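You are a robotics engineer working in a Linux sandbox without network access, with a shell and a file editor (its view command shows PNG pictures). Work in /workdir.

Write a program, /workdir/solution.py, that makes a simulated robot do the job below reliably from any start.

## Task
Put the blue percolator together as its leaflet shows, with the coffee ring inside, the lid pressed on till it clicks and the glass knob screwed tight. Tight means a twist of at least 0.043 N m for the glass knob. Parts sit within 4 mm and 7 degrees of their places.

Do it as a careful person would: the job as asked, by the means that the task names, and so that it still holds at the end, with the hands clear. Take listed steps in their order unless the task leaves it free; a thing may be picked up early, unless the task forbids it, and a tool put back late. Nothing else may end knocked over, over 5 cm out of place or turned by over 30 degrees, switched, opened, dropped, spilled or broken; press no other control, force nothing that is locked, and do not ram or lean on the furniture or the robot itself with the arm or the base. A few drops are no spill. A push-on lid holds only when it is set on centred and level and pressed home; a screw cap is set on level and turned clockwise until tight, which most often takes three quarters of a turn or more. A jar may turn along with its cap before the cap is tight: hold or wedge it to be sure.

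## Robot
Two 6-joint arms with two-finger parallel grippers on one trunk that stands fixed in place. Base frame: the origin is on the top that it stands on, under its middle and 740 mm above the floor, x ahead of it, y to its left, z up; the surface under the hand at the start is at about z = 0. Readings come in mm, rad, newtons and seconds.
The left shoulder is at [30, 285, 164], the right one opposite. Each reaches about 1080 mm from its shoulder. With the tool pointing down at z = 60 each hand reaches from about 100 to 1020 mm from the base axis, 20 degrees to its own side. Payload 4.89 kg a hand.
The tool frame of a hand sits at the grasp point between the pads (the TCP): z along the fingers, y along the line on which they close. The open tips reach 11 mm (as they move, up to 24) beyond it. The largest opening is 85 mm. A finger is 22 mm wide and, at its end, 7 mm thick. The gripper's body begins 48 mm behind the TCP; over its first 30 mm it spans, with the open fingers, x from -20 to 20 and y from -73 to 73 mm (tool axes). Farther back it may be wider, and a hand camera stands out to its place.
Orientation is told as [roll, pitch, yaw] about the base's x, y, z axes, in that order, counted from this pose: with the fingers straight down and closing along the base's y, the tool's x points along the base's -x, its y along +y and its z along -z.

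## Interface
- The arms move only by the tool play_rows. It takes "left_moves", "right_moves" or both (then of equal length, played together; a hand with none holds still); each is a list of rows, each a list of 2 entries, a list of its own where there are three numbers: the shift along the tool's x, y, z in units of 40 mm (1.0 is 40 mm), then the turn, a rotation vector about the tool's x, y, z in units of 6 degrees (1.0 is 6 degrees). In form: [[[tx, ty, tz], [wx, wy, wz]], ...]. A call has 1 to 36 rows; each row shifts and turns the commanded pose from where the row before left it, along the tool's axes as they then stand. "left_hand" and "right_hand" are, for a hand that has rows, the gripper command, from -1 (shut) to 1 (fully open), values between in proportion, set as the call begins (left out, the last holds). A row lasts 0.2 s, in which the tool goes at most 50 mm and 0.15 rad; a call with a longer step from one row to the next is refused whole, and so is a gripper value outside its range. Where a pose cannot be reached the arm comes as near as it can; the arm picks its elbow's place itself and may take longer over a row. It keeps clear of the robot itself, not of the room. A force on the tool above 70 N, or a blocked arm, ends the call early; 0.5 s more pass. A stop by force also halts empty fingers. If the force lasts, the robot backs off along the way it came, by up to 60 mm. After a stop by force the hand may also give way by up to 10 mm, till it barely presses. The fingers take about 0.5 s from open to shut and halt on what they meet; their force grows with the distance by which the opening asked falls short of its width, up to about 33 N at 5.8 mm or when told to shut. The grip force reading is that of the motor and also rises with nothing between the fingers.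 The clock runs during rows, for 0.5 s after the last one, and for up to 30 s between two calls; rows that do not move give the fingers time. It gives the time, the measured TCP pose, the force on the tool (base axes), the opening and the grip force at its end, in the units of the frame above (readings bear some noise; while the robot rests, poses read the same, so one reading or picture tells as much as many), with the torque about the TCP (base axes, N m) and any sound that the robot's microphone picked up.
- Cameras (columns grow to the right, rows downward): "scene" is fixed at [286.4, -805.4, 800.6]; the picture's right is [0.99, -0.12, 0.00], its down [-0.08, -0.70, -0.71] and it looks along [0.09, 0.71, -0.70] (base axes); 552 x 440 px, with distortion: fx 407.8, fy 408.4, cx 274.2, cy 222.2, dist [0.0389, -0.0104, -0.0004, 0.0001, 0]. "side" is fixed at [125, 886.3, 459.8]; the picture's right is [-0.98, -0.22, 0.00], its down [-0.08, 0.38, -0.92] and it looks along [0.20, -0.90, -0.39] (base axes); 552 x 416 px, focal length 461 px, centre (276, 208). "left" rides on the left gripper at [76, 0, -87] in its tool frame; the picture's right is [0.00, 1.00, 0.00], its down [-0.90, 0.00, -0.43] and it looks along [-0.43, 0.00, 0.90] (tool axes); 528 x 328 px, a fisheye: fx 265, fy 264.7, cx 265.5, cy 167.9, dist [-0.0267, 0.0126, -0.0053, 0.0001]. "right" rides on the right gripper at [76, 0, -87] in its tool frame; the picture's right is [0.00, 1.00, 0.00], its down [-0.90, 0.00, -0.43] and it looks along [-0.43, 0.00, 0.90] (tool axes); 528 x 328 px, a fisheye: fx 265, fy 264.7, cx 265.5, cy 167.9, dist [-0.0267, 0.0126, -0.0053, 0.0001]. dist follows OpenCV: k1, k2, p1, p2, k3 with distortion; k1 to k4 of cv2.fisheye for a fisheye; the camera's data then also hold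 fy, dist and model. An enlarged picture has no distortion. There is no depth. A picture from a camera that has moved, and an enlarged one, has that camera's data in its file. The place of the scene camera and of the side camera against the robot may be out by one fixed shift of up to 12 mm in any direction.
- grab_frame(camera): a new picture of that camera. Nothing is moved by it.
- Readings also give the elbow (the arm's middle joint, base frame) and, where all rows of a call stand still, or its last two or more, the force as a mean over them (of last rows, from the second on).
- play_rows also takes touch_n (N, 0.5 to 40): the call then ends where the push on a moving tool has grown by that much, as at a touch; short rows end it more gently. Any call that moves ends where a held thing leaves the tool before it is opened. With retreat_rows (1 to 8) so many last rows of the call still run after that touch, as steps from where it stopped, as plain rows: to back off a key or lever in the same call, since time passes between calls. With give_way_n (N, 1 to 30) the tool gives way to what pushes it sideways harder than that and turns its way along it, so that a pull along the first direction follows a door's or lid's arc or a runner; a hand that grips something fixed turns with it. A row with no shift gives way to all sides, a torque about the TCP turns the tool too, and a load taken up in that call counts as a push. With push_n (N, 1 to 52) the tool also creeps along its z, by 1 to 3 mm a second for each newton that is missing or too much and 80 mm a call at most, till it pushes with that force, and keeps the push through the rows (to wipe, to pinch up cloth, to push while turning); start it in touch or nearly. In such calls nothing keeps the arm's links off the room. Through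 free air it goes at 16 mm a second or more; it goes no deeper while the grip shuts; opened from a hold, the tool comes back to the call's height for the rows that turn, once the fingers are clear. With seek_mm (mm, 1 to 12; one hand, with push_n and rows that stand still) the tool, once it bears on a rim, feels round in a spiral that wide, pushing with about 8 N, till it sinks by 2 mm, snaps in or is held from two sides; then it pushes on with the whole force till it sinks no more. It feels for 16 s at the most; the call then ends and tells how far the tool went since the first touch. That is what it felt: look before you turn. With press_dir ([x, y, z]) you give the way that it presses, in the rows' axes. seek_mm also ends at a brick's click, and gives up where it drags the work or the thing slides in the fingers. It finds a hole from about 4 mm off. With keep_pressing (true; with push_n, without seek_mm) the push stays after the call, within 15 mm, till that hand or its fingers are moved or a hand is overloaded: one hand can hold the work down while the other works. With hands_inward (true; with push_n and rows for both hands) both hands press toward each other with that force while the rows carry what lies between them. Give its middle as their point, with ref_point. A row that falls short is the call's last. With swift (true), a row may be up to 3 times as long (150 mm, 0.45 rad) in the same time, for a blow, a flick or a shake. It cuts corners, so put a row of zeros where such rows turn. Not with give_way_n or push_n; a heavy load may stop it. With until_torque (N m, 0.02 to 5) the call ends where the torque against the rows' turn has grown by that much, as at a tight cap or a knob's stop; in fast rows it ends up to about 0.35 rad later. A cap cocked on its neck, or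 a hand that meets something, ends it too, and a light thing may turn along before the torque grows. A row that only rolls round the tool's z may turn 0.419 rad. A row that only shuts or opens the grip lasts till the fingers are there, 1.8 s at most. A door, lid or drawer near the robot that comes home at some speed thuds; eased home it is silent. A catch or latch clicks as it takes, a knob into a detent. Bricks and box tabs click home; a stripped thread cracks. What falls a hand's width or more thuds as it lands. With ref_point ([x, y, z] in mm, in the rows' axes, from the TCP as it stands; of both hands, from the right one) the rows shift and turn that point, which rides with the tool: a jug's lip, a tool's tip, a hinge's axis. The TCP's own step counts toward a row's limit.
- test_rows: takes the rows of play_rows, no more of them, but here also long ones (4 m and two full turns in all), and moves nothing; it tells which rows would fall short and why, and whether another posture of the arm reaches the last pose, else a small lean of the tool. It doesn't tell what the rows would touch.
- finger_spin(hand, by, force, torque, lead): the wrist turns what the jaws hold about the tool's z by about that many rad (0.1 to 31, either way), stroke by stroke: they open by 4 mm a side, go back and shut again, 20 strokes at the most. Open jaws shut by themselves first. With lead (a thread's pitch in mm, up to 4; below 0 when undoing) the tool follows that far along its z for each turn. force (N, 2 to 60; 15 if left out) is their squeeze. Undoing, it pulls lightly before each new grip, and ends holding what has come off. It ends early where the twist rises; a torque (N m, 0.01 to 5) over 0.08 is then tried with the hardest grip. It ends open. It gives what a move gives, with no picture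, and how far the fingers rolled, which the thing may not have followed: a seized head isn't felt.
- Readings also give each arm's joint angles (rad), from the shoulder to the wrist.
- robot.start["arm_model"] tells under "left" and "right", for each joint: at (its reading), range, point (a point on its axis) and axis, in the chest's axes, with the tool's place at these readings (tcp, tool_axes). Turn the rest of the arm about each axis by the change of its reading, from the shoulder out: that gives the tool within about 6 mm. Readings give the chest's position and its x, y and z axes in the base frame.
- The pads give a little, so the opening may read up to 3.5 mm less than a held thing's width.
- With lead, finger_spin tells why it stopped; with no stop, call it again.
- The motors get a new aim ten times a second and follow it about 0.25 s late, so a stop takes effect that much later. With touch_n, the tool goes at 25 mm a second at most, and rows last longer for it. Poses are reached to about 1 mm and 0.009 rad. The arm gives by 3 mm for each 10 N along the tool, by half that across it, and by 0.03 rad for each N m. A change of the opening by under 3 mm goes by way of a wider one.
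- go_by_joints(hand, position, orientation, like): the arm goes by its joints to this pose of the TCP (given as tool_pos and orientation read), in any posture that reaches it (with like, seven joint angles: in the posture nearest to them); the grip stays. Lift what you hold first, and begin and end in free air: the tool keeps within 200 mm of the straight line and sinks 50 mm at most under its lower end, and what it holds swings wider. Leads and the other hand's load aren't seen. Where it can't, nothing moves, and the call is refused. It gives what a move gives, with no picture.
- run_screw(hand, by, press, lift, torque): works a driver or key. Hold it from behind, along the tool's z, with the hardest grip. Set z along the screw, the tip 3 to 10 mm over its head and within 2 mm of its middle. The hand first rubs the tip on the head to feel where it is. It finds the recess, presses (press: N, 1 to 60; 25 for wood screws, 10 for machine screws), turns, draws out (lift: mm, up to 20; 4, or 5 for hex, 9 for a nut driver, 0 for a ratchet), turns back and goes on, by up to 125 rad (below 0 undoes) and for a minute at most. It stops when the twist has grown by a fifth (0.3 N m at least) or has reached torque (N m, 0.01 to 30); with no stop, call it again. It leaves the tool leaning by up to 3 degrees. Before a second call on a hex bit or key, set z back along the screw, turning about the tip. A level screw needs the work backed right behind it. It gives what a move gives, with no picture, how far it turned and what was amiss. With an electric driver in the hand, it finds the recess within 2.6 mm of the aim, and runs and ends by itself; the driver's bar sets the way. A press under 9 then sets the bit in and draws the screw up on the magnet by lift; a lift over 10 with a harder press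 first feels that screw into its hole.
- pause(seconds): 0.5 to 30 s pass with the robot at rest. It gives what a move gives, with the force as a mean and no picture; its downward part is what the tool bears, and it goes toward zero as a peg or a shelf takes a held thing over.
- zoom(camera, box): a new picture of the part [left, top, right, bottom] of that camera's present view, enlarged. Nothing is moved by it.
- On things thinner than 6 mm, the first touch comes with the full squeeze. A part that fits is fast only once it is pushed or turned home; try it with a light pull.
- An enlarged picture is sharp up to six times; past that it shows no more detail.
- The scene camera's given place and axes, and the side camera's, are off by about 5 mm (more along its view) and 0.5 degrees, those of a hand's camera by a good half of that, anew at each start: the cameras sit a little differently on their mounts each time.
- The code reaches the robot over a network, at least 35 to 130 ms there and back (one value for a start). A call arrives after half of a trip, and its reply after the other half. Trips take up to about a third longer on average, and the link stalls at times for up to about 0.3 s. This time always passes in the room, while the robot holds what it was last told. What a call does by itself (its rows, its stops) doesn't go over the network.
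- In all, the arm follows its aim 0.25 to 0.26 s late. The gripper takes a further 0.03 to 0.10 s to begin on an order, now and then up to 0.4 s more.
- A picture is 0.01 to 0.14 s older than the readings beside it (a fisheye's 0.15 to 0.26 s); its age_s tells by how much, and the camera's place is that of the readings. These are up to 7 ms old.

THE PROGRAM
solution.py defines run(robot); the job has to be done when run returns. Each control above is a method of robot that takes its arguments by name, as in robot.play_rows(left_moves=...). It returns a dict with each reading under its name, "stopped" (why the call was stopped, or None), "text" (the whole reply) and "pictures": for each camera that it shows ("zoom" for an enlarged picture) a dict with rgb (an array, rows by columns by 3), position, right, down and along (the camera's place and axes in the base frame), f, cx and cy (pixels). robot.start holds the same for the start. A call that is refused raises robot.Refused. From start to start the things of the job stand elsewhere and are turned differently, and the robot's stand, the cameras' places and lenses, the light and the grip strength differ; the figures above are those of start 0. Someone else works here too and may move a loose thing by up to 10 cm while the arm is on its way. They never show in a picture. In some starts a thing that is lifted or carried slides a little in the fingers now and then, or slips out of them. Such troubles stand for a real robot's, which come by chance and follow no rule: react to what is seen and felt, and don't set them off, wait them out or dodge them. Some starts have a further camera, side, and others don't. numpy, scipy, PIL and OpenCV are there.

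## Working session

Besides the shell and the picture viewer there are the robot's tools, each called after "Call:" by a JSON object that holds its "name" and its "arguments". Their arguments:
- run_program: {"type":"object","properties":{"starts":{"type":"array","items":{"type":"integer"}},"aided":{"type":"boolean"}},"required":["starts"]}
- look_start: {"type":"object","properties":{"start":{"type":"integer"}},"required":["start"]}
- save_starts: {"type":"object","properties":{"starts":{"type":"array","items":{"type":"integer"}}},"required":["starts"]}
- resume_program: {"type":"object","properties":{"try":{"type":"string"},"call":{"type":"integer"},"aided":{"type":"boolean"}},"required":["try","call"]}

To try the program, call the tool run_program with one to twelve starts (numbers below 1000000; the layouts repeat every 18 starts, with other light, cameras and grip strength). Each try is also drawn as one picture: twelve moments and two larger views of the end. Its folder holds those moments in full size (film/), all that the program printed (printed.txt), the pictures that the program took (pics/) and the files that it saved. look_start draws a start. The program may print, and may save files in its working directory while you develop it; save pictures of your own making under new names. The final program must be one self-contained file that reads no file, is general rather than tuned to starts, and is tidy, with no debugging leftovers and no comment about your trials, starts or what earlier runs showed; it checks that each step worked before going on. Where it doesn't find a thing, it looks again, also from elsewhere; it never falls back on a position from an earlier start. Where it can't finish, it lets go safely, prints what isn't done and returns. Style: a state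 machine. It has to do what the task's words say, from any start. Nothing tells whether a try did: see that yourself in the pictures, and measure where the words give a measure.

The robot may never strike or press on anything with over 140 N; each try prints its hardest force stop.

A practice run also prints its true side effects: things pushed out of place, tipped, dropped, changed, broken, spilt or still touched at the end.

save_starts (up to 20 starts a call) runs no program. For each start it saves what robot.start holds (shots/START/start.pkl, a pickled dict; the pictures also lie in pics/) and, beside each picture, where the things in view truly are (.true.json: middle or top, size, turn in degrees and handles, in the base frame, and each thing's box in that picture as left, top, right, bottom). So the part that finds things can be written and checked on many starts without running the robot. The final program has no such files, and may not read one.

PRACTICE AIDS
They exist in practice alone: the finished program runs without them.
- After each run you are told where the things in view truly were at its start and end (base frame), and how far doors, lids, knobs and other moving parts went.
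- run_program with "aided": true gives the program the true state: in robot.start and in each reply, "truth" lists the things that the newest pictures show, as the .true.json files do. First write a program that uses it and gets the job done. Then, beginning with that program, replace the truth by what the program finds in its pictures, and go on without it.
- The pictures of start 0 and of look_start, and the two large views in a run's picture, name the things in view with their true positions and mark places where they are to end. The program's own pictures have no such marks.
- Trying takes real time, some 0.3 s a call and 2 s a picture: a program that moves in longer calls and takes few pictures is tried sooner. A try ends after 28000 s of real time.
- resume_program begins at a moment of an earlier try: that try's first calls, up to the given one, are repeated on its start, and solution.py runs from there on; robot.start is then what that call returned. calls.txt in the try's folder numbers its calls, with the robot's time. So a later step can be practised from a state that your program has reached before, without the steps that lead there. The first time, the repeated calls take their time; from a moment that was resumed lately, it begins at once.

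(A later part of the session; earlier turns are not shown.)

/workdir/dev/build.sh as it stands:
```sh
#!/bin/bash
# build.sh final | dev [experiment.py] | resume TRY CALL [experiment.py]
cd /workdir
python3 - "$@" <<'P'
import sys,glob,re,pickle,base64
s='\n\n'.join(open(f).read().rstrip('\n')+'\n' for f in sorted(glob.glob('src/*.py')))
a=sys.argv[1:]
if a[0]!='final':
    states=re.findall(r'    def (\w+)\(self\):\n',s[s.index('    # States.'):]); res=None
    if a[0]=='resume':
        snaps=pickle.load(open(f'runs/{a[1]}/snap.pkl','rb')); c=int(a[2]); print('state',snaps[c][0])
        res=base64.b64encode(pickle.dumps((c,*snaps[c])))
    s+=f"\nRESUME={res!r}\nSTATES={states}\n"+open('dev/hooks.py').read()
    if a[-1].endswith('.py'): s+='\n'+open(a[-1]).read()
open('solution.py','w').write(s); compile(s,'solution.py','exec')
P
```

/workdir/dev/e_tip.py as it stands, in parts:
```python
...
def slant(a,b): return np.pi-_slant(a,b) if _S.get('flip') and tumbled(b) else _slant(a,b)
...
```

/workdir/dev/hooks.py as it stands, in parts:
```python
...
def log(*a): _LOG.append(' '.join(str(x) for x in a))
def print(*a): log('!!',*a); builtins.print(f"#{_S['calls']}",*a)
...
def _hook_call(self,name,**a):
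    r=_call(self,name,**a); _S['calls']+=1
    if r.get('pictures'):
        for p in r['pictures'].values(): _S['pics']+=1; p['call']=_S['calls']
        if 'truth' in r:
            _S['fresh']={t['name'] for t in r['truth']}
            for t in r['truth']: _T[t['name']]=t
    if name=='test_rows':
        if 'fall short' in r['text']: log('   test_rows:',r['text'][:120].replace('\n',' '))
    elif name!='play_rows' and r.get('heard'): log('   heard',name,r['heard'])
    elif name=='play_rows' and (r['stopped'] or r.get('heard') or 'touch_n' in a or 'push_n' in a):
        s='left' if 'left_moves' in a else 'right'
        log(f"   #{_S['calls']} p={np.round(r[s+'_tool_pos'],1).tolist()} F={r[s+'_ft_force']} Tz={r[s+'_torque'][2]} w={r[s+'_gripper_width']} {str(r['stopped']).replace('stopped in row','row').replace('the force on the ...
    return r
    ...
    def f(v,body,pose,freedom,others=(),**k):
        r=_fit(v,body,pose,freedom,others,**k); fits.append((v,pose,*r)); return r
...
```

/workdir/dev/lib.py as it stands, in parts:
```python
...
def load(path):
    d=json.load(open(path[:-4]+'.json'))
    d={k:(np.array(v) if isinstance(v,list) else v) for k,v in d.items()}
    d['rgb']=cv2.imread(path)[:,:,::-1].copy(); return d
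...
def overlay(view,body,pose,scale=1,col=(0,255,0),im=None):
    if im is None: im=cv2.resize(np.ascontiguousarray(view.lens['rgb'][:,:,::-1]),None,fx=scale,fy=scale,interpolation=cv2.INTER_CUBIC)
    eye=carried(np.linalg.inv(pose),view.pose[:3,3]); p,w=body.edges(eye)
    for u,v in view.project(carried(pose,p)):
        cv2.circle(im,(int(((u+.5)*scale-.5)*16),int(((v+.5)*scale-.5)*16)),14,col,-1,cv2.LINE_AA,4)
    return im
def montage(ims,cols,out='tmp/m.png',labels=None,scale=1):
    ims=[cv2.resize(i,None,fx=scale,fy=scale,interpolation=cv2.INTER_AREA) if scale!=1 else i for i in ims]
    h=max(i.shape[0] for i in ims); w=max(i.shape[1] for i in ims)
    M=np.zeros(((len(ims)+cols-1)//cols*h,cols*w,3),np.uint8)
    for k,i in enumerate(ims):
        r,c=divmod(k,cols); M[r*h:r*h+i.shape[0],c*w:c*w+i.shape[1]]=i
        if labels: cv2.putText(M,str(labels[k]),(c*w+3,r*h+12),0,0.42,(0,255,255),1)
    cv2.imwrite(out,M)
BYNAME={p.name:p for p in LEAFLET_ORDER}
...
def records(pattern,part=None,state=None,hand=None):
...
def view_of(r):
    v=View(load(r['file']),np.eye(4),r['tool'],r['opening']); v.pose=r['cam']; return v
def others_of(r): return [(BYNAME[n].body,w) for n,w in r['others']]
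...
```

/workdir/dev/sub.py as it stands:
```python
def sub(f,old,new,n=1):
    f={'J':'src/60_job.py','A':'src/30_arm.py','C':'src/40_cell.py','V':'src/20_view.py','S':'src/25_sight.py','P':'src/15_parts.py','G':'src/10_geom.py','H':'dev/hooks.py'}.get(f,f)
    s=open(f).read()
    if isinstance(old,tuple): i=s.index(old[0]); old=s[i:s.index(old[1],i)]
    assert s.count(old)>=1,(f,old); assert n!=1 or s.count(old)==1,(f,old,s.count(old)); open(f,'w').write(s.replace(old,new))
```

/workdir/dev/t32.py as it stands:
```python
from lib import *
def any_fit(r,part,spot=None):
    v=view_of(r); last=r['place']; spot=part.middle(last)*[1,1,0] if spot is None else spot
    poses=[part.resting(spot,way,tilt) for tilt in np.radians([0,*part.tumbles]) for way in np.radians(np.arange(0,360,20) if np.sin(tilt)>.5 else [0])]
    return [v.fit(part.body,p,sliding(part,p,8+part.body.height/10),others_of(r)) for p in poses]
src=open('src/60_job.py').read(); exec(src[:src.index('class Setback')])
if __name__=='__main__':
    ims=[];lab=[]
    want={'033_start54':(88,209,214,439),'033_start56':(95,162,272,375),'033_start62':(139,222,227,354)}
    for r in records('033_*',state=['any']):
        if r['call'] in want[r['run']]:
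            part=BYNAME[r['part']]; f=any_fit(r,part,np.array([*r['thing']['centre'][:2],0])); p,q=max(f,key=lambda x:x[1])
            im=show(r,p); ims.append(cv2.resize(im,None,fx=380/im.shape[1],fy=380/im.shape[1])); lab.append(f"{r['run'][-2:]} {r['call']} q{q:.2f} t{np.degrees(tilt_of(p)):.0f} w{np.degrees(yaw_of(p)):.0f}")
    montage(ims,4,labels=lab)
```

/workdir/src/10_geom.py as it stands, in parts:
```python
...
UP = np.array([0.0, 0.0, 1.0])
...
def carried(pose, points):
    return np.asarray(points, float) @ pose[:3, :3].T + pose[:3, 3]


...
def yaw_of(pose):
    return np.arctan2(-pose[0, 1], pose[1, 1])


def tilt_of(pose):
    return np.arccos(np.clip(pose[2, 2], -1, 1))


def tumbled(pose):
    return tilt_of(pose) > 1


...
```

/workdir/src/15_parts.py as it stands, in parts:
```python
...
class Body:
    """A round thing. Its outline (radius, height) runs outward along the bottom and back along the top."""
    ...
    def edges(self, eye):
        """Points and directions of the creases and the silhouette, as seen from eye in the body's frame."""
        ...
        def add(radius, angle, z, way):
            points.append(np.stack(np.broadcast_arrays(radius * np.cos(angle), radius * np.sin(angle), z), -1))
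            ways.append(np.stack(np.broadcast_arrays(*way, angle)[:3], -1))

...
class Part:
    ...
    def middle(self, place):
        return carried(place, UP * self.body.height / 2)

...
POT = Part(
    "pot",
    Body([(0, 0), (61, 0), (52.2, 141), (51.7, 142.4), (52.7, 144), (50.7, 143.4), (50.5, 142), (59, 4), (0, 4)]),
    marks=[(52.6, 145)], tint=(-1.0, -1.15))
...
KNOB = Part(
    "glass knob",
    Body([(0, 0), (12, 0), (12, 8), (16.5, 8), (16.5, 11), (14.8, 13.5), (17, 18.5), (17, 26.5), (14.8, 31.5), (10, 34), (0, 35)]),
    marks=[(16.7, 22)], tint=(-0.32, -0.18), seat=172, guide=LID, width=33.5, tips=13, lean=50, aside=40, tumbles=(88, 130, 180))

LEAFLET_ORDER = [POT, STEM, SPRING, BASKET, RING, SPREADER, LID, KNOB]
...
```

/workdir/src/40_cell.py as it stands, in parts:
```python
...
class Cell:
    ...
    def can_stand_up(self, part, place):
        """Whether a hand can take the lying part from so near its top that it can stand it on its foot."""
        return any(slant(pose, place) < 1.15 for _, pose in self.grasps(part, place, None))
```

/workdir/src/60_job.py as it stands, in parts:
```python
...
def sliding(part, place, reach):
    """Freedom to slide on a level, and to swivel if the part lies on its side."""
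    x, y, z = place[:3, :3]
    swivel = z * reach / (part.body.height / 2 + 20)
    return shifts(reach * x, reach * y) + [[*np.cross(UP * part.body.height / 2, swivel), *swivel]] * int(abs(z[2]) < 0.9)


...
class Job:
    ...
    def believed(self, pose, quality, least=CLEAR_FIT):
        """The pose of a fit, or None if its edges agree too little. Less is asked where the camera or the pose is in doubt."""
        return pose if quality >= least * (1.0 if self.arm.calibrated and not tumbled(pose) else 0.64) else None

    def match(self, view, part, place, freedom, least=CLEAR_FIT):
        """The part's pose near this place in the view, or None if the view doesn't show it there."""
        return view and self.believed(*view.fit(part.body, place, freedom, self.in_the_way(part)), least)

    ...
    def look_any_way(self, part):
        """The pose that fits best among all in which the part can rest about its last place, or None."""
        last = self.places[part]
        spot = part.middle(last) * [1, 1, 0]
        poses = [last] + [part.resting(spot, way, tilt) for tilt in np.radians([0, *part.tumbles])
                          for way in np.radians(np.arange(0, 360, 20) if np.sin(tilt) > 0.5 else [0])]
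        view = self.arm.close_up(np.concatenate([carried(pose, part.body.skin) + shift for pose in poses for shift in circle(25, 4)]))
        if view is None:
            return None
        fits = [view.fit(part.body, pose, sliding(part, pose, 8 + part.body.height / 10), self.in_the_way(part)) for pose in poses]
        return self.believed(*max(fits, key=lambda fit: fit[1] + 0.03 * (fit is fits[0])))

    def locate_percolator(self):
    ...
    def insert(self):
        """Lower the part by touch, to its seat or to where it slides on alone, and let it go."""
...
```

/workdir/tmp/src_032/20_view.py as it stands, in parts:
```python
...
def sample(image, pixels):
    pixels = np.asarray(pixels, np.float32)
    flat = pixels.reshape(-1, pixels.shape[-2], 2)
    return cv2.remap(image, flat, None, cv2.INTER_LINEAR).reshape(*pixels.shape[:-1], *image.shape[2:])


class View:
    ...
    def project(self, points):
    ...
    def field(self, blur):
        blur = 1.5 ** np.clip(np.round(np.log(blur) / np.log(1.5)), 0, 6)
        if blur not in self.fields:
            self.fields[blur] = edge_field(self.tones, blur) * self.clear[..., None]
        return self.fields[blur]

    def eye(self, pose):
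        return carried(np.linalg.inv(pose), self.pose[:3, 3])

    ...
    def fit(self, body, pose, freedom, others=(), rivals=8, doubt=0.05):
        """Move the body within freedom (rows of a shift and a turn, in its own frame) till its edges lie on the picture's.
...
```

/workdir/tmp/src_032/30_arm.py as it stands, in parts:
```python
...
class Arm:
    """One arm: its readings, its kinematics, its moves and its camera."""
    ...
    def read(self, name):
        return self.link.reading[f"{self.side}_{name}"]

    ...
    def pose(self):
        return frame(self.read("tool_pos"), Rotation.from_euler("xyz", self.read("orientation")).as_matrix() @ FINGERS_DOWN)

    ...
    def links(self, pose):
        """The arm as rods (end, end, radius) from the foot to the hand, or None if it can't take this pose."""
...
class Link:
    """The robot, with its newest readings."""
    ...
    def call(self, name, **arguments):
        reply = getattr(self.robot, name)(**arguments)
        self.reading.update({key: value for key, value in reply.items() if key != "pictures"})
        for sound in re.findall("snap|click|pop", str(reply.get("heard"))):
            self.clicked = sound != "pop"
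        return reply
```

```bash
cd /workdir && f(){ awk -v a=$2 -v b=$3 '{ if (match($0,/^ *#[0-9]+/)) {c=substr($0,RSTART,RLENGTH); gsub(/[ #]/,"",c)} if (c+0>=a && c+0<=b) print}' runs/$1/log.txt | grep -vE "^    pot|recover" | cut -c1-${4:-165}; }; f 034_start59 299 372; echo; f 034_start59 539 637 | grep -vE "^#" | head -30; echo; f 034_start56 282 330 | grep -vE "^#"; f 034_start56 385 420 | grep -vE "^#"
```

```text
#299 t=642 choose spring
#299 t=642 survey spring
    spring [ 232. -176.] [0.31, 0.25, 0.24] true [ 232. -178.   -3.] tilt 90 
#319 t=674 choose spring
    left lean 0 roll -0.2
#324 t=693 find spring
   #325 any spring {0: 0.23, 90: 0.41} -> ([232.2, -177.1, 7.2], 90, 37) true [232.0, -178.0, 7.0] 90 126.0
!! spring, find: it has tumbled
#327 t=701 choose spring
    left lean -20 roll -1.6
#329 t=704 find spring
   #330 any spring {90: 0.38, 0: 0.27} -> ([232.0, -177.1, 7.2], 90, 36) true [232.0, -178.0, 7.0] 90 126.0
#330 t=704 approach spring
   #332 p=[237.4, -170.8, 56.2] F=[0.6, -0.1, 0.0] Tz=-0.01 w=38.8 None 
   #333 fit spring q=0.50 moved=[-0.2, -0.2, 0.0] tilt=90.0 err=[-6.5, -3.9, 10.2] true tilt 90
#336 t=722 grasp spring
   #337 p=[238.4, -172.0, 28.9] F=[0.6, 0.6, 1.1] Tz=0.01 w=38.8 None 
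#340 t=728 put_back spring
   #343 p=[240.6, -176.0, 28.3] F=[-0.2, -0.3, 0.7] Tz=-0.01 w=14.3 row 7 (left hand): TOUCH as was asked; the command 
!! spring, put_back: it still lies on its side
#346 t=747 choose spring
    left lean 25 roll 1.2
#348 t=755 find spring
   #349 any spring {90: 0.4, 0: 0.21} -> ([233.2, -179.5, 7.2], 90, -167) true [233.0, -179.0, 7.0] 90 106.0
#349 t=755 approach spring
   #351 p=[242.3, -177.6, 56.0] F=[-1.2, -0.6, -0.3] Tz=0.0 w=39.2 None 
   #352 fit spring q=0.38 moved=[-0.9, -0.1, 0.0] tilt=90.0 err=[-8.2, -2.4, 10.2] true tilt 90
#359 t=774 grasp spring
   #360 p=[242.2, -177.9, 29.3] F=[-0.2, -0.5, -0.2] Tz=0.0 w=39.2 None 
#365 t=781 put_back spring
   #368 p=[241.9, -178.1, 29.0] F=[-0.4, -0.5, 0.2] Tz=-0.02 w=14.5 row 7 (left hand): TOUCH as was asked; the command 
!! spring, put_back: it still lies on its side
#371 t=797 choose spring
    left lean 25 roll 0.9

    glass knob [ 454. -248.] [0.44, 0.11, 0.09] true [ 454. -249.   -2.] tilt 88 
   #562 fit pot q=0.57 moved=[1.1, -8.1, 0.0] tilt=0.0 err=[4.2, -3.6, 0.0] true tilt 0
   #565 fit pot q=0.74 moved=[0.6, 6.8, 0.0] tilt=0.0 err=[4.8, 3.2, 0.0] true tilt 0
   #568 fit pot q=0.61 moved=[-4.4, 2.0, 0.0] tilt=0.0 err=[0.4, 5.2, 0.0] true tilt 0
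   #571 fit pot q=0.69 moved=[-3.9, -1.2, 0.0] tilt=0.0 err=[-3.4, 3.9, 0.0] true tilt 0
   #574 fit pot q=0.55 moved=[-1.2, -4.8, 0.0] tilt=0.0 err=[-4.7, -0.8, 0.0] true tilt 0
   #577 fit pot q=0.72 moved=[2.9, -3.4, 0.0] tilt=0.0 err=[-1.8, -4.2, 0.0] true tilt 0
   correction [-3.5  -2.97 -0.06] [-0.04 -0.16  0.1 ] misfit 0.129
   #578 fit pot q=0.76 moved=[2.2, 4.5, 0.0] tilt=0.0 err=[0.4, 0.3, 0.0] true tilt 0
    right lean 0 roll 0.2
   #581 any glass knob {0: 0.19, 88: 0.24, 130: 0.17, 180: 0.18} -> None true [454.0, -249.0, 17.0] 88 -27.0
    cpu 10
    glass knob [ 452. -252.] [0.44, 0.1, 0.1] true [ 454. -249.   -2.] tilt 88 
    right lean 0 roll 0.2
   #612 any glass knob {0: 0.19, 88: 0.24, 130: 0.17, 180: 0.17} -> None true [454.0, -249.0, 17.0] 88 -27.0
    cpu 11
    glass knob [ 452. -250.] [0.44, 0.11, 0.1] true [ 454. -249.   -2.] tilt 88 
    right lean 0 roll 0.2
   #637 any glass knob {0: 0.19, 88: 0.24, 130: 0.17, 180: 0.17} -> None true [454.0, -249.0, 17.0] 88 -27.0
    cpu 11
    glass knob None [] true [ 454. -249.   -2.] tilt 88 
!! GIVE UP glass knob it isn't to be found where a hand can take it [454.0, -249.0, 17.0] 88

    spring [224. 276.] [0.39, 0.29, 0.27] true [225. 279.  -3.] tilt 90 
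    left lean 10 roll -0.4
   #307 any spring {0: 0.32, 90: 0.31} -> None true [225.0, 279.0, 7.0] 90 146.0
    spring [224. 278.] [0.37, 0.3, 0.25] true [225. 279.  -3.] tilt 90 
    glass knob [306. 216.] [0.42, 0.11, 0.09] true [308. 218.  -6.] tilt 88 
    left lean 0 roll 0.3
   #410 any glass knob {0: 0.24, 88: 0.25, 130: 0.2, 180: 0.18} -> None true [308.0, 218.0, 17.0] 88 105.0
    cpu 10
    glass knob [306. 216.] [0.45, 0.12, 0.1] true [308. 218.  -6.] tilt 88 
```

```bash
cd /workdir && cat > dev/lg.sh <<'E'
#!/bin/bash
# lg.sh RUN FROM TO [WIDTH]
awk -v a=$2 -v b=$3 '{ if (match($0,/^ *#[0-9]+/)) {c=substr($0,RSTART,RLENGTH); gsub(/[ #]/,"",c)} if (c+0>=a && c+0<=b) print}' /workdir/runs/$1/log.txt | grep -vE "^    pot" | cut -c1-${4:-165}
E
chmod +x dev/lg.sh; dev/lg.sh 034_start62 510 620 | grep -vE "^#"; echo; dev/lg.sh 034_start62 656 700 | grep -vE "^#"; echo;  dev/lg.sh 034_start54 385 400| grep -vE "^#";  dev/lg.sh 034_start54 495 512; dev/lg.sh 034_start54 609 660 | grep -vE "^#"
```

```text
    right lean 0 roll 0.3
   #516 any glass knob {0: 0.24, 88: 0.33, 130: 0.17, 180: 0.16} -> ([371.5, -195.6, 17.0], 88, 175) true [373.0, -196.0, 17.0] 88 -100.0
!! glass knob, find: it has tumbled
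    left lean 50 roll 0.6
   #524 any glass knob {88: 0.3, 0: 0.23, 130: 0.16, 180: 0.17} -> ([372.6, -196.9, 17.0], 88, 170) true [373.0, -196.0, 17.0] 88 -100.0
    cpu 10
   #526 p=[379.8, -203.7, 72.8] F=[-0.4, -0.5, 0.1] Tz=0.02 w=57.0 None 
   #527 fit glass knob q=0.22 NO moved=[0.6, 0.3, 0.0] tilt=88.0 err=[17.4, -3.6, 22.3] true tilt 88
!! glass knob, approach: it isn't where it was
    right lean 50 roll -0.3
   #535 any glass knob {88: 0.25, 0: 0.15, 130: 0.15, 180: 0.14} -> None true [373.0, -196.0, 17.0] 88 -100.0
    cpu 11
    glass knob [ 370. -198.] [0.42, 0.12, 0.1] true [ 373. -196.   -6.] tilt 88 
    right lean 0 roll 0.5
   #566 any glass knob {0: 0.21, 88: 0.31, 130: 0.15, 180: 0.11} -> ([372.0, -195.8, 17.0], 88, -180) true [373.0, -196.0, 17.0] 88 -100.0
!! glass knob, find: it has tumbled
    left lean 50 roll 0.7
   #574 any glass knob {88: 0.3, 0: 0.2, 130: 0.16, 180: 0.15} -> ([372.9, -196.3, 17.0], 88, 178) true [373.0, -196.0, 17.0] 88 -100.0
   #576 p=[382.0, -196.0, 68.7] F=[0.0, -0.3, -0.4] Tz=-0.01 w=56.9 None 
   #577 fit glass knob q=0.21 NO moved=[-0.3, 0.1, 0.0] tilt=88.0 err=[17.1, -0.6, 22.3] true tilt 88
!! glass knob, approach: it isn't where it was
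    right lean 25 roll -0.2
   #585 any glass knob {88: 0.34, 0: 0.26, 130: 0.16, 180: 0.14} -> ([370.9, -195.8, 17.0], 88, 178) true [373.0, -196.0, 17.0] 88 -100.0
    cpu 10
   #587 p=[374.6, -198.0, 72.6] F=[0.1, 0.0, -1.3] Tz=0.01 w=57.3 None 
   #588 fit glass knob q=0.36 moved=[-0.4, 0.4, 0.0] tilt=88.0 err=[15.0, -0.0, 22.3] true tilt 88
   #592 p=[373.3, -193.1, 34.4] F=[-0.2, 0.2, 0.0] Tz=0.04 w=57.3 None 
   #599 p=[374.7, -196.3, 35.2] F=[-0.5, -0.1, 0.0] Tz=-0.04 w=33.7 row 7 (right hand): TOUCH as was asked; the comman 
!! glass knob, put_back: it still lies on its side
    left lean -40 roll 1.1
   #608 any glass knob {88: 0.36, 0: 0.26, 130: 0.18, 180: 0.19} -> ([375.0, -196.7, 17.0], 88, 0) true [374.0, -196.0, 17.0] 88 -96.0
    cpu 11
   #610 p=[364.3, -196.4, 67.5] F=[0.1, 0.4, -0.5] Tz=-0.02 w=57.2 None 
   #611 fit glass knob q=0.51 moved=[-0.2, -0.6, 0.0] tilt=88.0 err=[18.3, -1.3, 23.3] true tilt 88
   #614 p=[364.1, -201.6, 50.1] F=[0.1, -0.3, 0.8] Tz=0.02 w=57.2 row 8 (left hand): the arm was blocked (forearm on 
!! glass knob, grasp: the fingers didn't get round it
    right lean -40 roll -0.5

    glass knob [ 354. -182.] [0.41, 0.12, 0.11] true [ 357. -181.   -3.] tilt 88 
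    right lean 0 roll 0.2
   #681 any glass knob {0: 0.18, 88: 0.21, 130: 0.15, 180: 0.14} -> None true [357.0, -181.0, 17.0] 88 136.0
    cpu 10
    glass knob [ 354. -182.] [0.43, 0.11, 0.1] true [ 357. -181.   -3.] tilt 88 

   #389 any spring {0: 0.26, 90: 0.35} -> ([338.5, 61.1, 7.2], 90, 10) true [339.0, 62.0, 7.0] 90 98.0
!! spring, find: it has tumbled
    left lean 50 roll 0.5
   #394 any spring {90: 0.36, 0: 0.21} -> ([341.6, 61.4, 7.2], 90, 9) true [339.0, 62.0, 7.0] 90 98.0
   #396 p=[356.8, 64.5, 53.7] F=[-0.8, -0.7, -0.9] Tz=0.0 w=39.1 None 
   #397 p=[356.8, 64.5, 53.8] F=[0.3, -0.3, -0.3] Tz=-0.02 w=39.1 None 
   #398 fit spring q=0.01 NO moved=[0.0, -0.4, 0.0] tilt=90.0 err=[-57.0, -52.1, 10.2] true tilt 90
!! spring, approach: it isn't where it was
    left lean 50 roll 0.5
   #495 p=[390.0, 109.0, 24.5] F=[0.0, 0.2, 0.2] Tz=0.01 w=14.6 row 7 (left hand): TOUCH as was asked; the command 
#497 t=1033 choose glass knob
    left lean 0 roll 0.2
#499 t=1038 find glass knob
   #500 fit glass knob q=0.65 moved=[0.4, -2.7, 0.0] tilt=0.0
#500 t=1038 approach glass knob
   #502 p=[115.2, -251.4, 129.4] F=[-0.1, -0.3, 0.0] Tz=0.0 w=57.8 None 
!! glass knob, approach: the arm fell short
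#502 t=1045 recover glass knob
#504 t=1049 choose glass knob
   test_rows: left hand would fall short: row 9, 10, 11, 12 (row 9: the arm would meet the other arm; short by 4.0 mm and 0.0 rad; ano
   test_rows: left hand would fall short: row 6, 7, 8, 9 (row 6: the arm would meet the other arm; short by 8.0 mm and 0.0 rad; anothe
   test_rows: left hand would fall short: row 7, 8, 9, 10 (row 7: the arm would meet the other arm; short by 9.0 mm and 0.0 rad; anoth
   test_rows: left hand would fall short: row 10, 11 (row 10: the arm would meet the other arm; short by 7.0 mm and 0.0 rad; another p
   test_rows: left hand would fall short: row 7, 8, 9, 10 (row 7: the arm would meet the other arm; short by 8.0 mm and 0.0 rad; anoth
   test_rows: left hand would fall short: row 7, 8, 9, 10, 11 (row 7: the arm would meet the other arm; short by 37.0 mm and 0.0 rad; 
    left lean 0 roll 1.0
#512 t=1054 find glass knob
    glass knob [ 304. -182.] [0.43, 0.12, 0.1] true [ 117. -252.    0.] tilt 0 
    left lean -20 roll -0.1
   #635 any glass knob {0: 0.27, 88: 0.22, 130: 0.27, 180: 0.16} -> None true [117.0, -252.0, 18.0] 0 -83.0
    cpu 10
    glass knob [ 304. -182.] [0.45, 0.14, 0.1] true [ 117. -252.    0.] tilt 0 
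```

```bash
cd /workdir && grep -n "blocked" runs/034_*/log.txt runs/034_*/printed.txt | cut -c1-250; sed -n '608,616p' runs/034_start62/calls.txt | cut -c1-200; python3 - <<'E'
import sys; sys.path.insert(0,'dev')
from lib import *
for r in records('034_start59'):
    pass
ims=[];lab=[]
exec(open('dev/t32.py').read().split("if __name__")[0].replace('from lib import *',''))
want={'034_start59':(581,),'034_start56':(410,307),'034_start62':(516,535,681,608),'034_start54':(635,)}
for r in records('034_*',state=['any']):
    if r['call'] in want[r['run']]:
        part=BYNAME[r['part']]; f=any_fit(r,part); p,q=max(f,key=lambda x:x[1])
        v=view_of(r); c=v.project(part.middle(p)); s=int(26*v.lens['f']/np.linalg.norm(v.pose[:3,3]-part.middle(p)))
        im=cv2.getRectSubPix(overlay(v,part.body,p,3),(6*s,6*s),tuple(map(float,c*3+1)))
        ims.append(cv2.resize(im,(400,400),interpolation=cv2.INTER_AREA)); lab.append(f"{r['run'][-2:]} {r['call']} q{q:.2f} t{np.degrees(tilt_of(p)):.0f} w{np.degrees(yaw_of(p)):.0f}")
montage(ims,4,labels=lab)
E
```

```text
runs/034_start62/log.txt:298:   #614 p=[364.1, -201.6, 50.1] F=[0.1, -0.3, 0.8] Tz=0.02 w=57.2 row 8 (left hand): the arm was blocked (forearm on 
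608 1309.1 s zoom
609 1321.7 s play_rows
610 1328.9 s play_rows
611 1329.0 s zoom
612 1330.3 s play_rows
613 1331.1 s play_rows
614 1333.4 s play_rows
615 1335.0 s play_rows
616 1338.8 s play_rows
```

View /workdir/tmp/m.png

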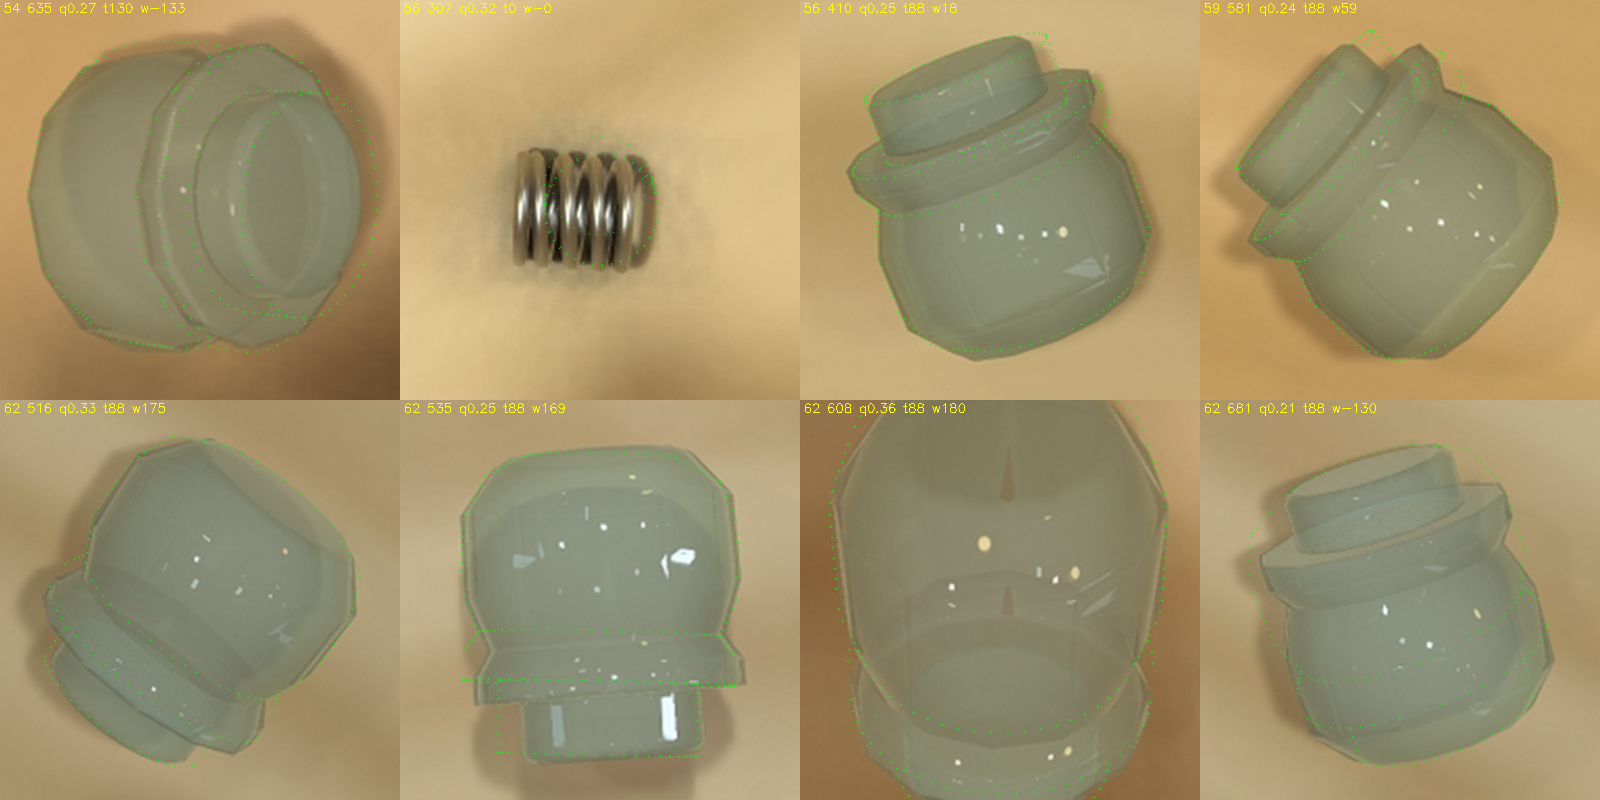

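```bash
cd /workdir && cat > dev/t37.py <<'E'
from t32 import *
import dataclasses
def body(p): 
    r0,z1,rf,z2,rn,zn,rw,zw,rs,zs,rt,zt=p
    return Body([(0,0),(r0,0),(r0,z1),(rf,z1),(rf,z2),(rn,zn),(rw,zw),(rs,zs),(rt,zt),(0,35)])
p=np.array([11,7,16.5,10,14.3,13,17,24,16.3,29,11,34.])
R=records('03[34]_*',part='knob',state=['any']); seen=set()
R=[r for r in R if (k:=(r['run'],tuple(r['cam'][:3,3].round(-1)))) not in seen and not seen.add(k) and r['thing']['tilt']==88]
part=dataclasses.replace(KNOB,body=body(p),tumbles=(88,)); D=[]
for r in R:
    pose,q=max([f for f in any_fit(r,part) if tumbled(f[0])],key=lambda x:x[1]); D.append([view_of(r),pose,[],1.0]); print(r['run'],r['call'],round(q,2),end=' | ')
for st in ('find','approach'):
    for r in [r for r in records('028_*',part='knob',state=[st]) if r['q']>.44][:5]: D.append([view_of(r),r['pose'],[],0.0])
def score(b,d):
    v,pose=d[:2]; pts,ac=v.edges(b,pose); ppm=v.lens['f']/np.linalg.norm(v.eye(pose)-UP*17)
    return (sample(v.field(0.3*ppm),v.project(carried(pose,pts)))*ac).sum()/len(pts)
for it in range(5):
    b=body(p); part=dataclasses.replace(KNOB,body=b)
    qs=[]
    for d in D: d[1],q=d[0].fit(b,d[1],sliding(part,d[1],2.0)); qs.append(q)
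    print('\n',it,p.round(1).tolist(),'lying',np.round([q for q,d in zip(qs,D) if d[3]],2).tolist(),'up',np.round([q for q,d in zip(qs,D) if not d[3]],2).tolist())
    for k in range(len(p)):
        c=[p+np.eye(len(p))[k]*s for s in (0,-1,-.5,-.2,.2,.5,1)]
        p=max(c,key=lambda x:np.mean([score(bb,d) for bb in [body(x)] for d in D]))
E
cd dev && time python3 t37.py
```

```text
033_start56 375 0.41 | 033_start62 354 0.49 | 034_start56 410 0.38 | 034_start56 466 0.38 | 034_start59 581 0.36 | 034_start59 612 0.35 | 034_start62 449 0.37 | 034_start62 454 0.36 | 034_start62 516 0.4 | 034_start62 524 0.34 | 034_start62 535 0.32 | 034_start62 566 0.38 | 034_start62 574 0.34 | 034_start62 585 0.39 | 034_start62 608 0.48 | 034_start62 681 0.32 | 034_start62 712 0.32 | 
 0 [11.0, 7.0, 16.5, 10.0, 14.3, 13.0, 17.0, 24.0, 16.3, 29.0, 11.0, 34.0] lying [0.41, 0.49, 0.38, 0.38, 0.36, 0.35, 0.37, 0.36, 0.4, 0.34, 0.32, 0.38, 0.34, 0.39, 0.48, 0.32, 0.32] up [0.68, 0.6, 0.67, 0.58, 0.61, 0.61, 0.63, 0.59, 0.64, 0.63]

 1 [10.8, 6.8, 16.3, 9.8, 15.3, 12.5, 17.0, 25.0, 16.3, 29.0, 11.0, 34.0] lying [0.58, 0.66, 0.48, 0.48, 0.45, 0.46, 0.5, 0.48, 0.54, 0.49, 0.39, 0.52, 0.49, 0.48, 0.64, 0.4, 0.4] up [0.71, 0.67, 0.66, 0.7, 0.69, 0.71, 0.74, 0.7, 0.77, 0.78]

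 2 [10.8, 6.6, 16.3, 9.8, 16.3, 12.7, 17.0, 25.0, 16.3, 29.0, 11.0, 34.0] lying [0.63, 0.67, 0.49, 0.49, 0.46, 0.47, 0.51, 0.5, 0.54, 0.52, 0.41, 0.53, 0.52, 0.5, 0.64, 0.4, 0.41] up [0.79, 0.75, 0.77, 0.78, 0.77, 0.78, 0.8, 0.77, 0.83, 0.83]

 3 [10.8, 6.6, 16.3, 9.8, 16.3, 12.7, 17.0, 25.0, 16.3, 29.0, 11.0, 34.0] lying [0.63, 0.67, 0.49, 0.49, 0.46, 0.47, 0.51, 0.5, 0.54, 0.52, 0.41, 0.53, 0.52, 0.5, 0.64, 0.4, 0.41] up [0.79, 0.75, 0.77, 0.78, 0.77, 0.78, 0.8, 0.76, 0.83, 0.83]

 4 [10.8, 6.6, 16.3, 9.8, 16.3, 12.7, 17.0, 25.0, 16.3, 29.0, 11.0, 34.0] lying [0.63, 0.67, 0.49, 0.49, 0.46, 0.47, 0.51, 0.5, 0.54, 0.52, 0.41, 0.53, 0.52, 0.5, 0.64, 0.4, 0.41] up [0.79, 0.75, 0.77, 0.78, 0.77, 0.78, 0.8, 0.76, 0.83, 0.83]
real	2m24.754s
user	2m23.051s
sys	0m5.806s
```

```bash
cd /workdir && cat > dev/t38.py <<'E'
from t32 import *
import dataclasses
def body(n): return Body([(0,0),(10.8,0),(10.8,6.7),(16.3,6.7),(16.3,9.8),(n,12.7),(17,25),(16.3,29),(11,34),(0,35)])
M={'old':KNOB.body,'n15.3':body(15.3),'n16.3':body(16.3)}
if sys.argv[1]=='a':
  for st,hand in (('find',False),('approach',False),('align',True),('verify',False)):
    R=[r for r in records('0[23][268]_*',part='knob',state=[st],hand=hand) if r['truth'] is not None and r['q']>.4 and r['file']][:24]
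    for n,b in M.items():
        F=[view_of(r).fit(b,r['place'],r['freedom'],others_of(r)) for r in R]; E=np.array([f[0][:3,3]-r['truth'] for f,r in zip(F,R)]); Q=np.array([f[1] for f in F]); h=np.hypot(*E[:,:2].T)
        print(st,len(R),n,'q',Q.min().round(2),Q.mean().round(2),'xy',h.mean().round(2),h.max().round(1),'z',E[:,2].mean().round(1),abs(E[:,2]).max().round(1))
else:
  U=[r for r in records('028_*',part='knob',state=['find']) if r['q']>.44][:4]+[r for r in records('03[34]_*',part='knob',state=['any']) if (r['run'][-2:],r['call']) in (('54',439),('54',635),('59',581),('62',535),('62',681),('56',410))]
  for n in ('n15.3','n16.3'):
    part=dataclasses.replace(KNOB,body=M[n])
    for r in U:
        best={}
        for p,q in any_fit(r,part): k=round(np.degrees(tilt_of(p))); best[k]=max(best.get(k,(0,)),(round(float(q),2),round(np.degrees(yaw_of(p)))))
        print(n,r['run'][-2:],r['call'],'true',r['thing']['tilt'],best)
E
cd dev && (python3 t38.py a > ../tmp/k.txt & python3 t38.py b; wait; cat ../tmp/k.txt)
```

```text
n15.3 38 236 true 0 {0: (0.71, 0), 88: (0.29, 164), 130: (0.24, 2), 180: (0.34, 0)}
n15.3 42 242 true 0 {0: (0.67, 0), 88: (0.29, 175), 130: (0.23, 34), 180: (0.34, 0)}
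n15.3 51 286 true 0 {0: (0.67, 0), 88: (0.28, 151), 130: (0.24, 0), 180: (0.36, 0)}
n15.3 54 278 true 0 {0: (0.7, 0), 88: (0.29, 94), 130: (0.25, -84), 180: (0.34, 0)}
n15.3 54 439 true 130 {0: (0.46, 0), 88: (0.39, -127), 130: (0.58, 41), 180: (0.18, 0)}
n15.3 54 635 true 0 {0: (0.27, 0), 88: (0.27, 64), 130: (0.43, -125), 180: (0.15, 0)}
n15.3 56 410 true 88 {0: (0.28, 0), 88: (0.47, 21), 130: (0.21, -156), 180: (0.17, 0)}
n15.3 59 581 true 88 {0: (0.24, 0), 88: (0.45, 64), 130: (0.19, -107), 180: (0.13, 0)}
n15.3 62 535 true 88 {0: (0.24, 0), 88: (0.4, 174), 130: (0.17, 177), 180: (0.15, 0)}
n15.3 62 681 true 88 {0: (0.19, 0), 88: (0.4, 46), 130: (0.17, 43), 180: (0.14, 0)}
n16.3 38 236 true 0 {0: (0.78, 0), 88: (0.31, 160), 130: (0.24, 24), 180: (0.35, 0)}
n16.3 42 242 true 0 {0: (0.75, 0), 88: (0.34, 157), 130: (0.24, 41), 180: (0.36, 0)}
n16.3 51 286 true 0 {0: (0.77, 0), 88: (0.32, -174), 130: (0.24, 0), 180: (0.37, 0)}
n16.3 54 278 true 0 {0: (0.78, 0), 88: (0.32, 94), 130: (0.27, -68), 180: (0.36, 0)}
n16.3 54 439 true 130 {0: (0.44, 0), 88: (0.43, -137), 130: (0.63, 41), 180: (0.21, 0)}
n16.3 54 635 true 0 {0: (0.29, 0), 88: (0.3, 63), 130: (0.46, -125), 180: (0.15, 0)}
n16.3 56 410 true 88 {0: (0.31, 0), 88: (0.48, 21), 130: (0.21, -155), 180: (0.19, 0)}
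n16.3 59 581 true 88 {0: (0.23, 0), 88: (0.46, 64), 130: (0.2, 69), 180: (0.14, 0)}
n16.3 62 535 true 88 {0: (0.24, 0), 88: (0.4, 174), 130: (0.18, 163), 180: (0.16, 0)}
n16.3 62 681 true 88 {0: (0.22, 0), 88: (0.39, 46), 130: (0.17, 42), 180: (0.15, 0)}
find 24 old q 0.51 0.62 xy 1.12 2.3 z 0.0 0.0
find 24 n15.3 q 0.59 0.68 xy 1.11 2.2 z 0.0 0.0
find 24 n16.3 q 0.59 0.75 xy 1.09 2.2 z 0.0 0.0
approach 24 old q 0.53 0.66 xy 1.12 2.0 z 0.0 0.0
approach 24 n15.3 q 0.7 0.74 xy 1.07 2.1 z 0.0 0.0
approach 24 n16.3 q 0.74 0.81 xy 1.09 2.2 z 0.0 0.0
align 24 old q 0.48 0.61 xy 1.13 2.2 z -1.3 12.5
align 24 n15.3 q 0.45 0.64 xy 1.0 1.9 z -0.5 9.9
align 24 n16.3 q 0.61 0.73 xy 1.01 1.9 z 0.3 1.7
verify 23 old q 0.59 0.69 xy 1.24 2.3 z 0.0 0.0
verify 23 n15.3 q 0.58 0.65 xy 1.15 2.1 z 0.0 0.0
verify 23 n16.3 q 0.66 0.71 xy 1.14 2.1 z 0.0 0.0
```

```bash
cd /workdir && cat > tmp/ed.py <<'E'
exec(open('dev/sub.py').read())
sub('P','Body([(0, 0), (12, 0), (12, 8), (16.5, 8), (16.5, 11), (14.8, 13.5), (17, 18.5), (17, 26.5), (14.8, 31.5), (10, 34), (0, 35)])','Body([(0, 0), (10.8, 0), (10.8, 6.7), (16.3, 6.7), (16.3, 12.7), (17, 25), (16.3, 29), (11, 34), (0, 35)])')
sub('P','lean=50, aside=40,','lean=50,')
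sub('J','''        return self.believed(*max(fits, key=lambda fit: fit[1] + 0.03 * (fit is fits[0])))
''','''        return self.believed(*max(fits, key=lambda fit: (self.believed(*fit) is not None, fit[1] + 0.03 * (fit is fits[0]))))
''')
sub('C','slant(pose, place) < 1.15','slant(pose, place) < tilt_of(place) - 0.6')
sub('H','''str(r['stopped']).replace('stopped in row','row').replace('the force on the tool changed by as much','TOUCH')[:50]''','''re.sub('the force on the tool changed by as much.*','TOUCH',str(r['stopped']).replace('stopped in row','row'))[:110]''')
E
python3 tmp/ed.py; cat > dev/t39.py <<'E'
from lib import *
S=pickle.load(open('runs/034_start62/snap.pkl','rb')); c=[k for k in S if 608<=k<=614]; print([(k,S[k][0]) for k in c])
z=pickle.loads(S[614][1]); rd=z['reading']
class R: start=pickle.load(open('shots/8/start.pkl','rb'))
link=Link(R); arms=[Arm(link,'left'),Arm(link,'right')]; link.reading.update(rd)
print(rd['text'][:400])
for a in arms:
    print(a.side,a.pose[:3,3].round(),a.read('joint angles'),a.read('elbow'))
    for l in a.links(a.pose): print('  ',l[0].round(),l[1].round(),l[2])
print({n:w[:3,3].round().tolist() for n,w in z['places'].items()},z['edge'])
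E
cd dev; python3 t39.py; sed -i "s/'n15.3':body(15.3),'n16.3':body(16.3)/'n16.3':body(16.3)/" t38.py; python3 t38.py a
```

```text
[(608, 'approach'), (613, 'grasp'), (614, 'recover')]
t: 1333.4
left_tool_pos: [364.1, -201.6, 50.1]
left_orientation: [-0.023, -0.709, -0.026]
left_ft_force: [0.1, -0.3, 0.8]
left_torque: [0.03, 0.03, 0.02]
left_gripper_width: 57.2
left_grasp_force: 0.1
left_joint angles: [1.121, 0.682, 0.0, 1.752, 2.834, 2.175, 0.962]
left_elbow: [169.5, 174.6, 496.0]
right_tool_pos: [361.8, -820.1, 397.8]
right_orientation: [-0.005, 0.002, -1.196]
right_ft_force: 
left [ 364. -202.   50.] [1.121, 0.682, 0.0, 1.752, 2.834, 2.175, 0.962] [169.5, 174.6, 496.0]
   [ 60. 420.   0.] [ 60. 420. 174.] 66.0
   [ 60. 420. 164.] [-82. 351. 164.] 61.0
   [-61. 362. 164.] [ 56. 120. 494.] 50.0
   [ 44. 114. 494.] [177. 178. 494.] 62.0
   [177. 178. 494.] [287. -51. 195.] 42.0
   [299. -45. 195.] [ 167. -109.  195.] 42.0
   [ 167. -109.  195.] [ 213. -204.  240.] 42.0
   [ 197. -191.  245.] [ 265. -196.  166.] 42.0
right [ 362. -820.  398.] [-1.194, -0.01, 0.0, 1.452, 1.438, 1.576, 0.002] [64.3, -413.3, 588.1]
   [  60. -420.    0.] [  60. -420.  174.] 66.0
   [  60. -420.  164.] [ 207. -362.  164.] 61.0
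   [ 184. -371.  164.] [ 183. -366.  589.] 50.0
   [ 195. -361.  589.] [  58. -416.  589.] 62.0
   [  58. -416.  589.] [ 202. -777.  640.] 42.0
   [ 189. -782.  640.] [ 326. -727.  640.] 42.0
   [ 326. -727.  640.] [ 369. -834.  640.] 42.0
   [ 363. -820.  655.] [ 363. -820.  550.] 42.0
{'lid': [424.0, -342.0, 0.0], 'coffee ring': [266.0, 296.0, 0.0], 'basket': [414.0, 120.0, 0.0], 'spreader plate': [260.0, -298.0, 0.0], 'pump stem': [86.0, 83.0, 0.0], 'spring': [352.0, -92.0, 0.0], 'pot': [260.0, 38.0, 0.0], 'glass knob': [392.0, -197.0, 16.0]} 477.5
find 24 old q 0.59 0.75 xy 1.09 2.2 z 0.0 0.0
find 24 n16.3 q 0.59 0.75 xy 1.09 2.2 z 0.0 0.0
approach 24 old q 0.74 0.81 xy 1.09 2.2 z 0.0 0.0
approach 24 n16.3 q 0.74 0.81 xy 1.09 2.2 z 0.0 0.0
align 24 old q 0.6 0.72 xy 1.04 2.0 z 0.3 1.6
align 24 n16.3 q 0.61 0.73 xy 1.01 1.9 z 0.3 1.7
verify 23 old q 0.66 0.71 xy 1.14 2.1 z 0.0 0.0
verify 23 n16.3 q 0.66 0.71 xy 1.14 2.1 z 0.0 0.0
```

```bash
cd /workdir && cat > dev/e_blk.py <<'E'
def before(j,state):
    LEAFLET_ORDER[:]=[POT,KNOB]
    if state in ('recover','put_back'):
        print(state,j.link.reading['stopped'])
        for c in ('scene','side'):
            try: j.link.call('zoom',camera=c,box=[150,60,400,300])
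            except Exception as e: print(e)
        return 'end'
E
dev/build.sh resume 034_start62 613 dev/e_blk.py
```

```text
state grasp
```

Call:
{"name": "resume_program", "arguments": {"try": "034_start62", "call": 613, "aided": true}}

```text
start 62: the program ran to its end; ended at 1333 s after 3 calls; force stops 0; side effects: none; picture: runs/035_start62/film.png
truly, at the start (base frame, mm): enamel percolator pot middle [262.0, 26.0, 73.0], turned -85.0 degrees; pump stem middle [95.0, 177.0, 80.0], turned 66.0 degrees; basket spring middle [424.0, 221.0, 8.0], turned -157.0 degrees; coffee basket middle [410.0, 123.0, 23.0], turned 90.0 degrees; coffee filter ring middle [266.0, 299.0, 13.0], turned 114.0 degrees; spreader plate middle [263.0, -298.0, 9.0], turned 114.0 degrees; percolator lid middle [425.0, -341.0, 18.0], turned -51.0 degrees; glass knob middle [335.0, -475.0, 18.0], turned -164.0 degrees; percolator leaflet middle [648.0, -11.0, 133.0], turned -90.0 degrees
truly, at the end (base frame, mm): enamel percolator pot middle [262.0, 26.0, 73.0], turned -85.0 degrees; pump stem middle [85.0, 82.0, 80.0], turned 69.0 degrees; basket spring middle [434.0, -175.0, 7.0], turned 172.0 degrees; coffee basket middle [410.0, 123.0, 23.0], turned 90.0 degrees; coffee filter ring middle [266.0, 299.0, 13.0], turned 114.0 degrees; spreader plate middle [263.0, -298.0, 9.0], turned 114.0 degrees; percolator lid middle [425.0, -341.0, 18.0], turned -51.0 degrees; glass knob middle [369.0, -194.0, 17.0], turned -99.0 degrees; percolator leaflet middle [648.0, -11.0, 133.0], turned -90.0 degrees; short log middle [308.0, -850.0, 10.0], turned -91.0 degrees; short log middle [252.0, -850.0, 10.0], turned -89.0 degrees; short log middle [196.0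, -850.0, 10.0], turned -92.0 degrees; long log middle [308.0, -1000.0, 10.0], turned -91.0 degrees; long log middle [252.0, -1000.0, 10.0], turned -89.0 degrees
#614 glass knob, grasp: the fingers didn't get round it
#614 recover stopped in row 8 (left hand): the arm was blocked (forearm on something outside); the commanded pose is now the measured one
sounds  calls 616 pics 2 real 5
```

```bash
cd /workdir && ls runs/035_start62/pics | tail -3 && python3 - <<'E'
import sys; sys.path.insert(0,'dev')
from lib import *
fs=sorted(glob.glob('runs/035_start62/pics/*zoom.png'))[-2:]
montage([cv2.imread(f) for f in fs],2,scale=1.3)
E
```

```text
672_zoom.png
673_zoom.json
673_zoom.png
```

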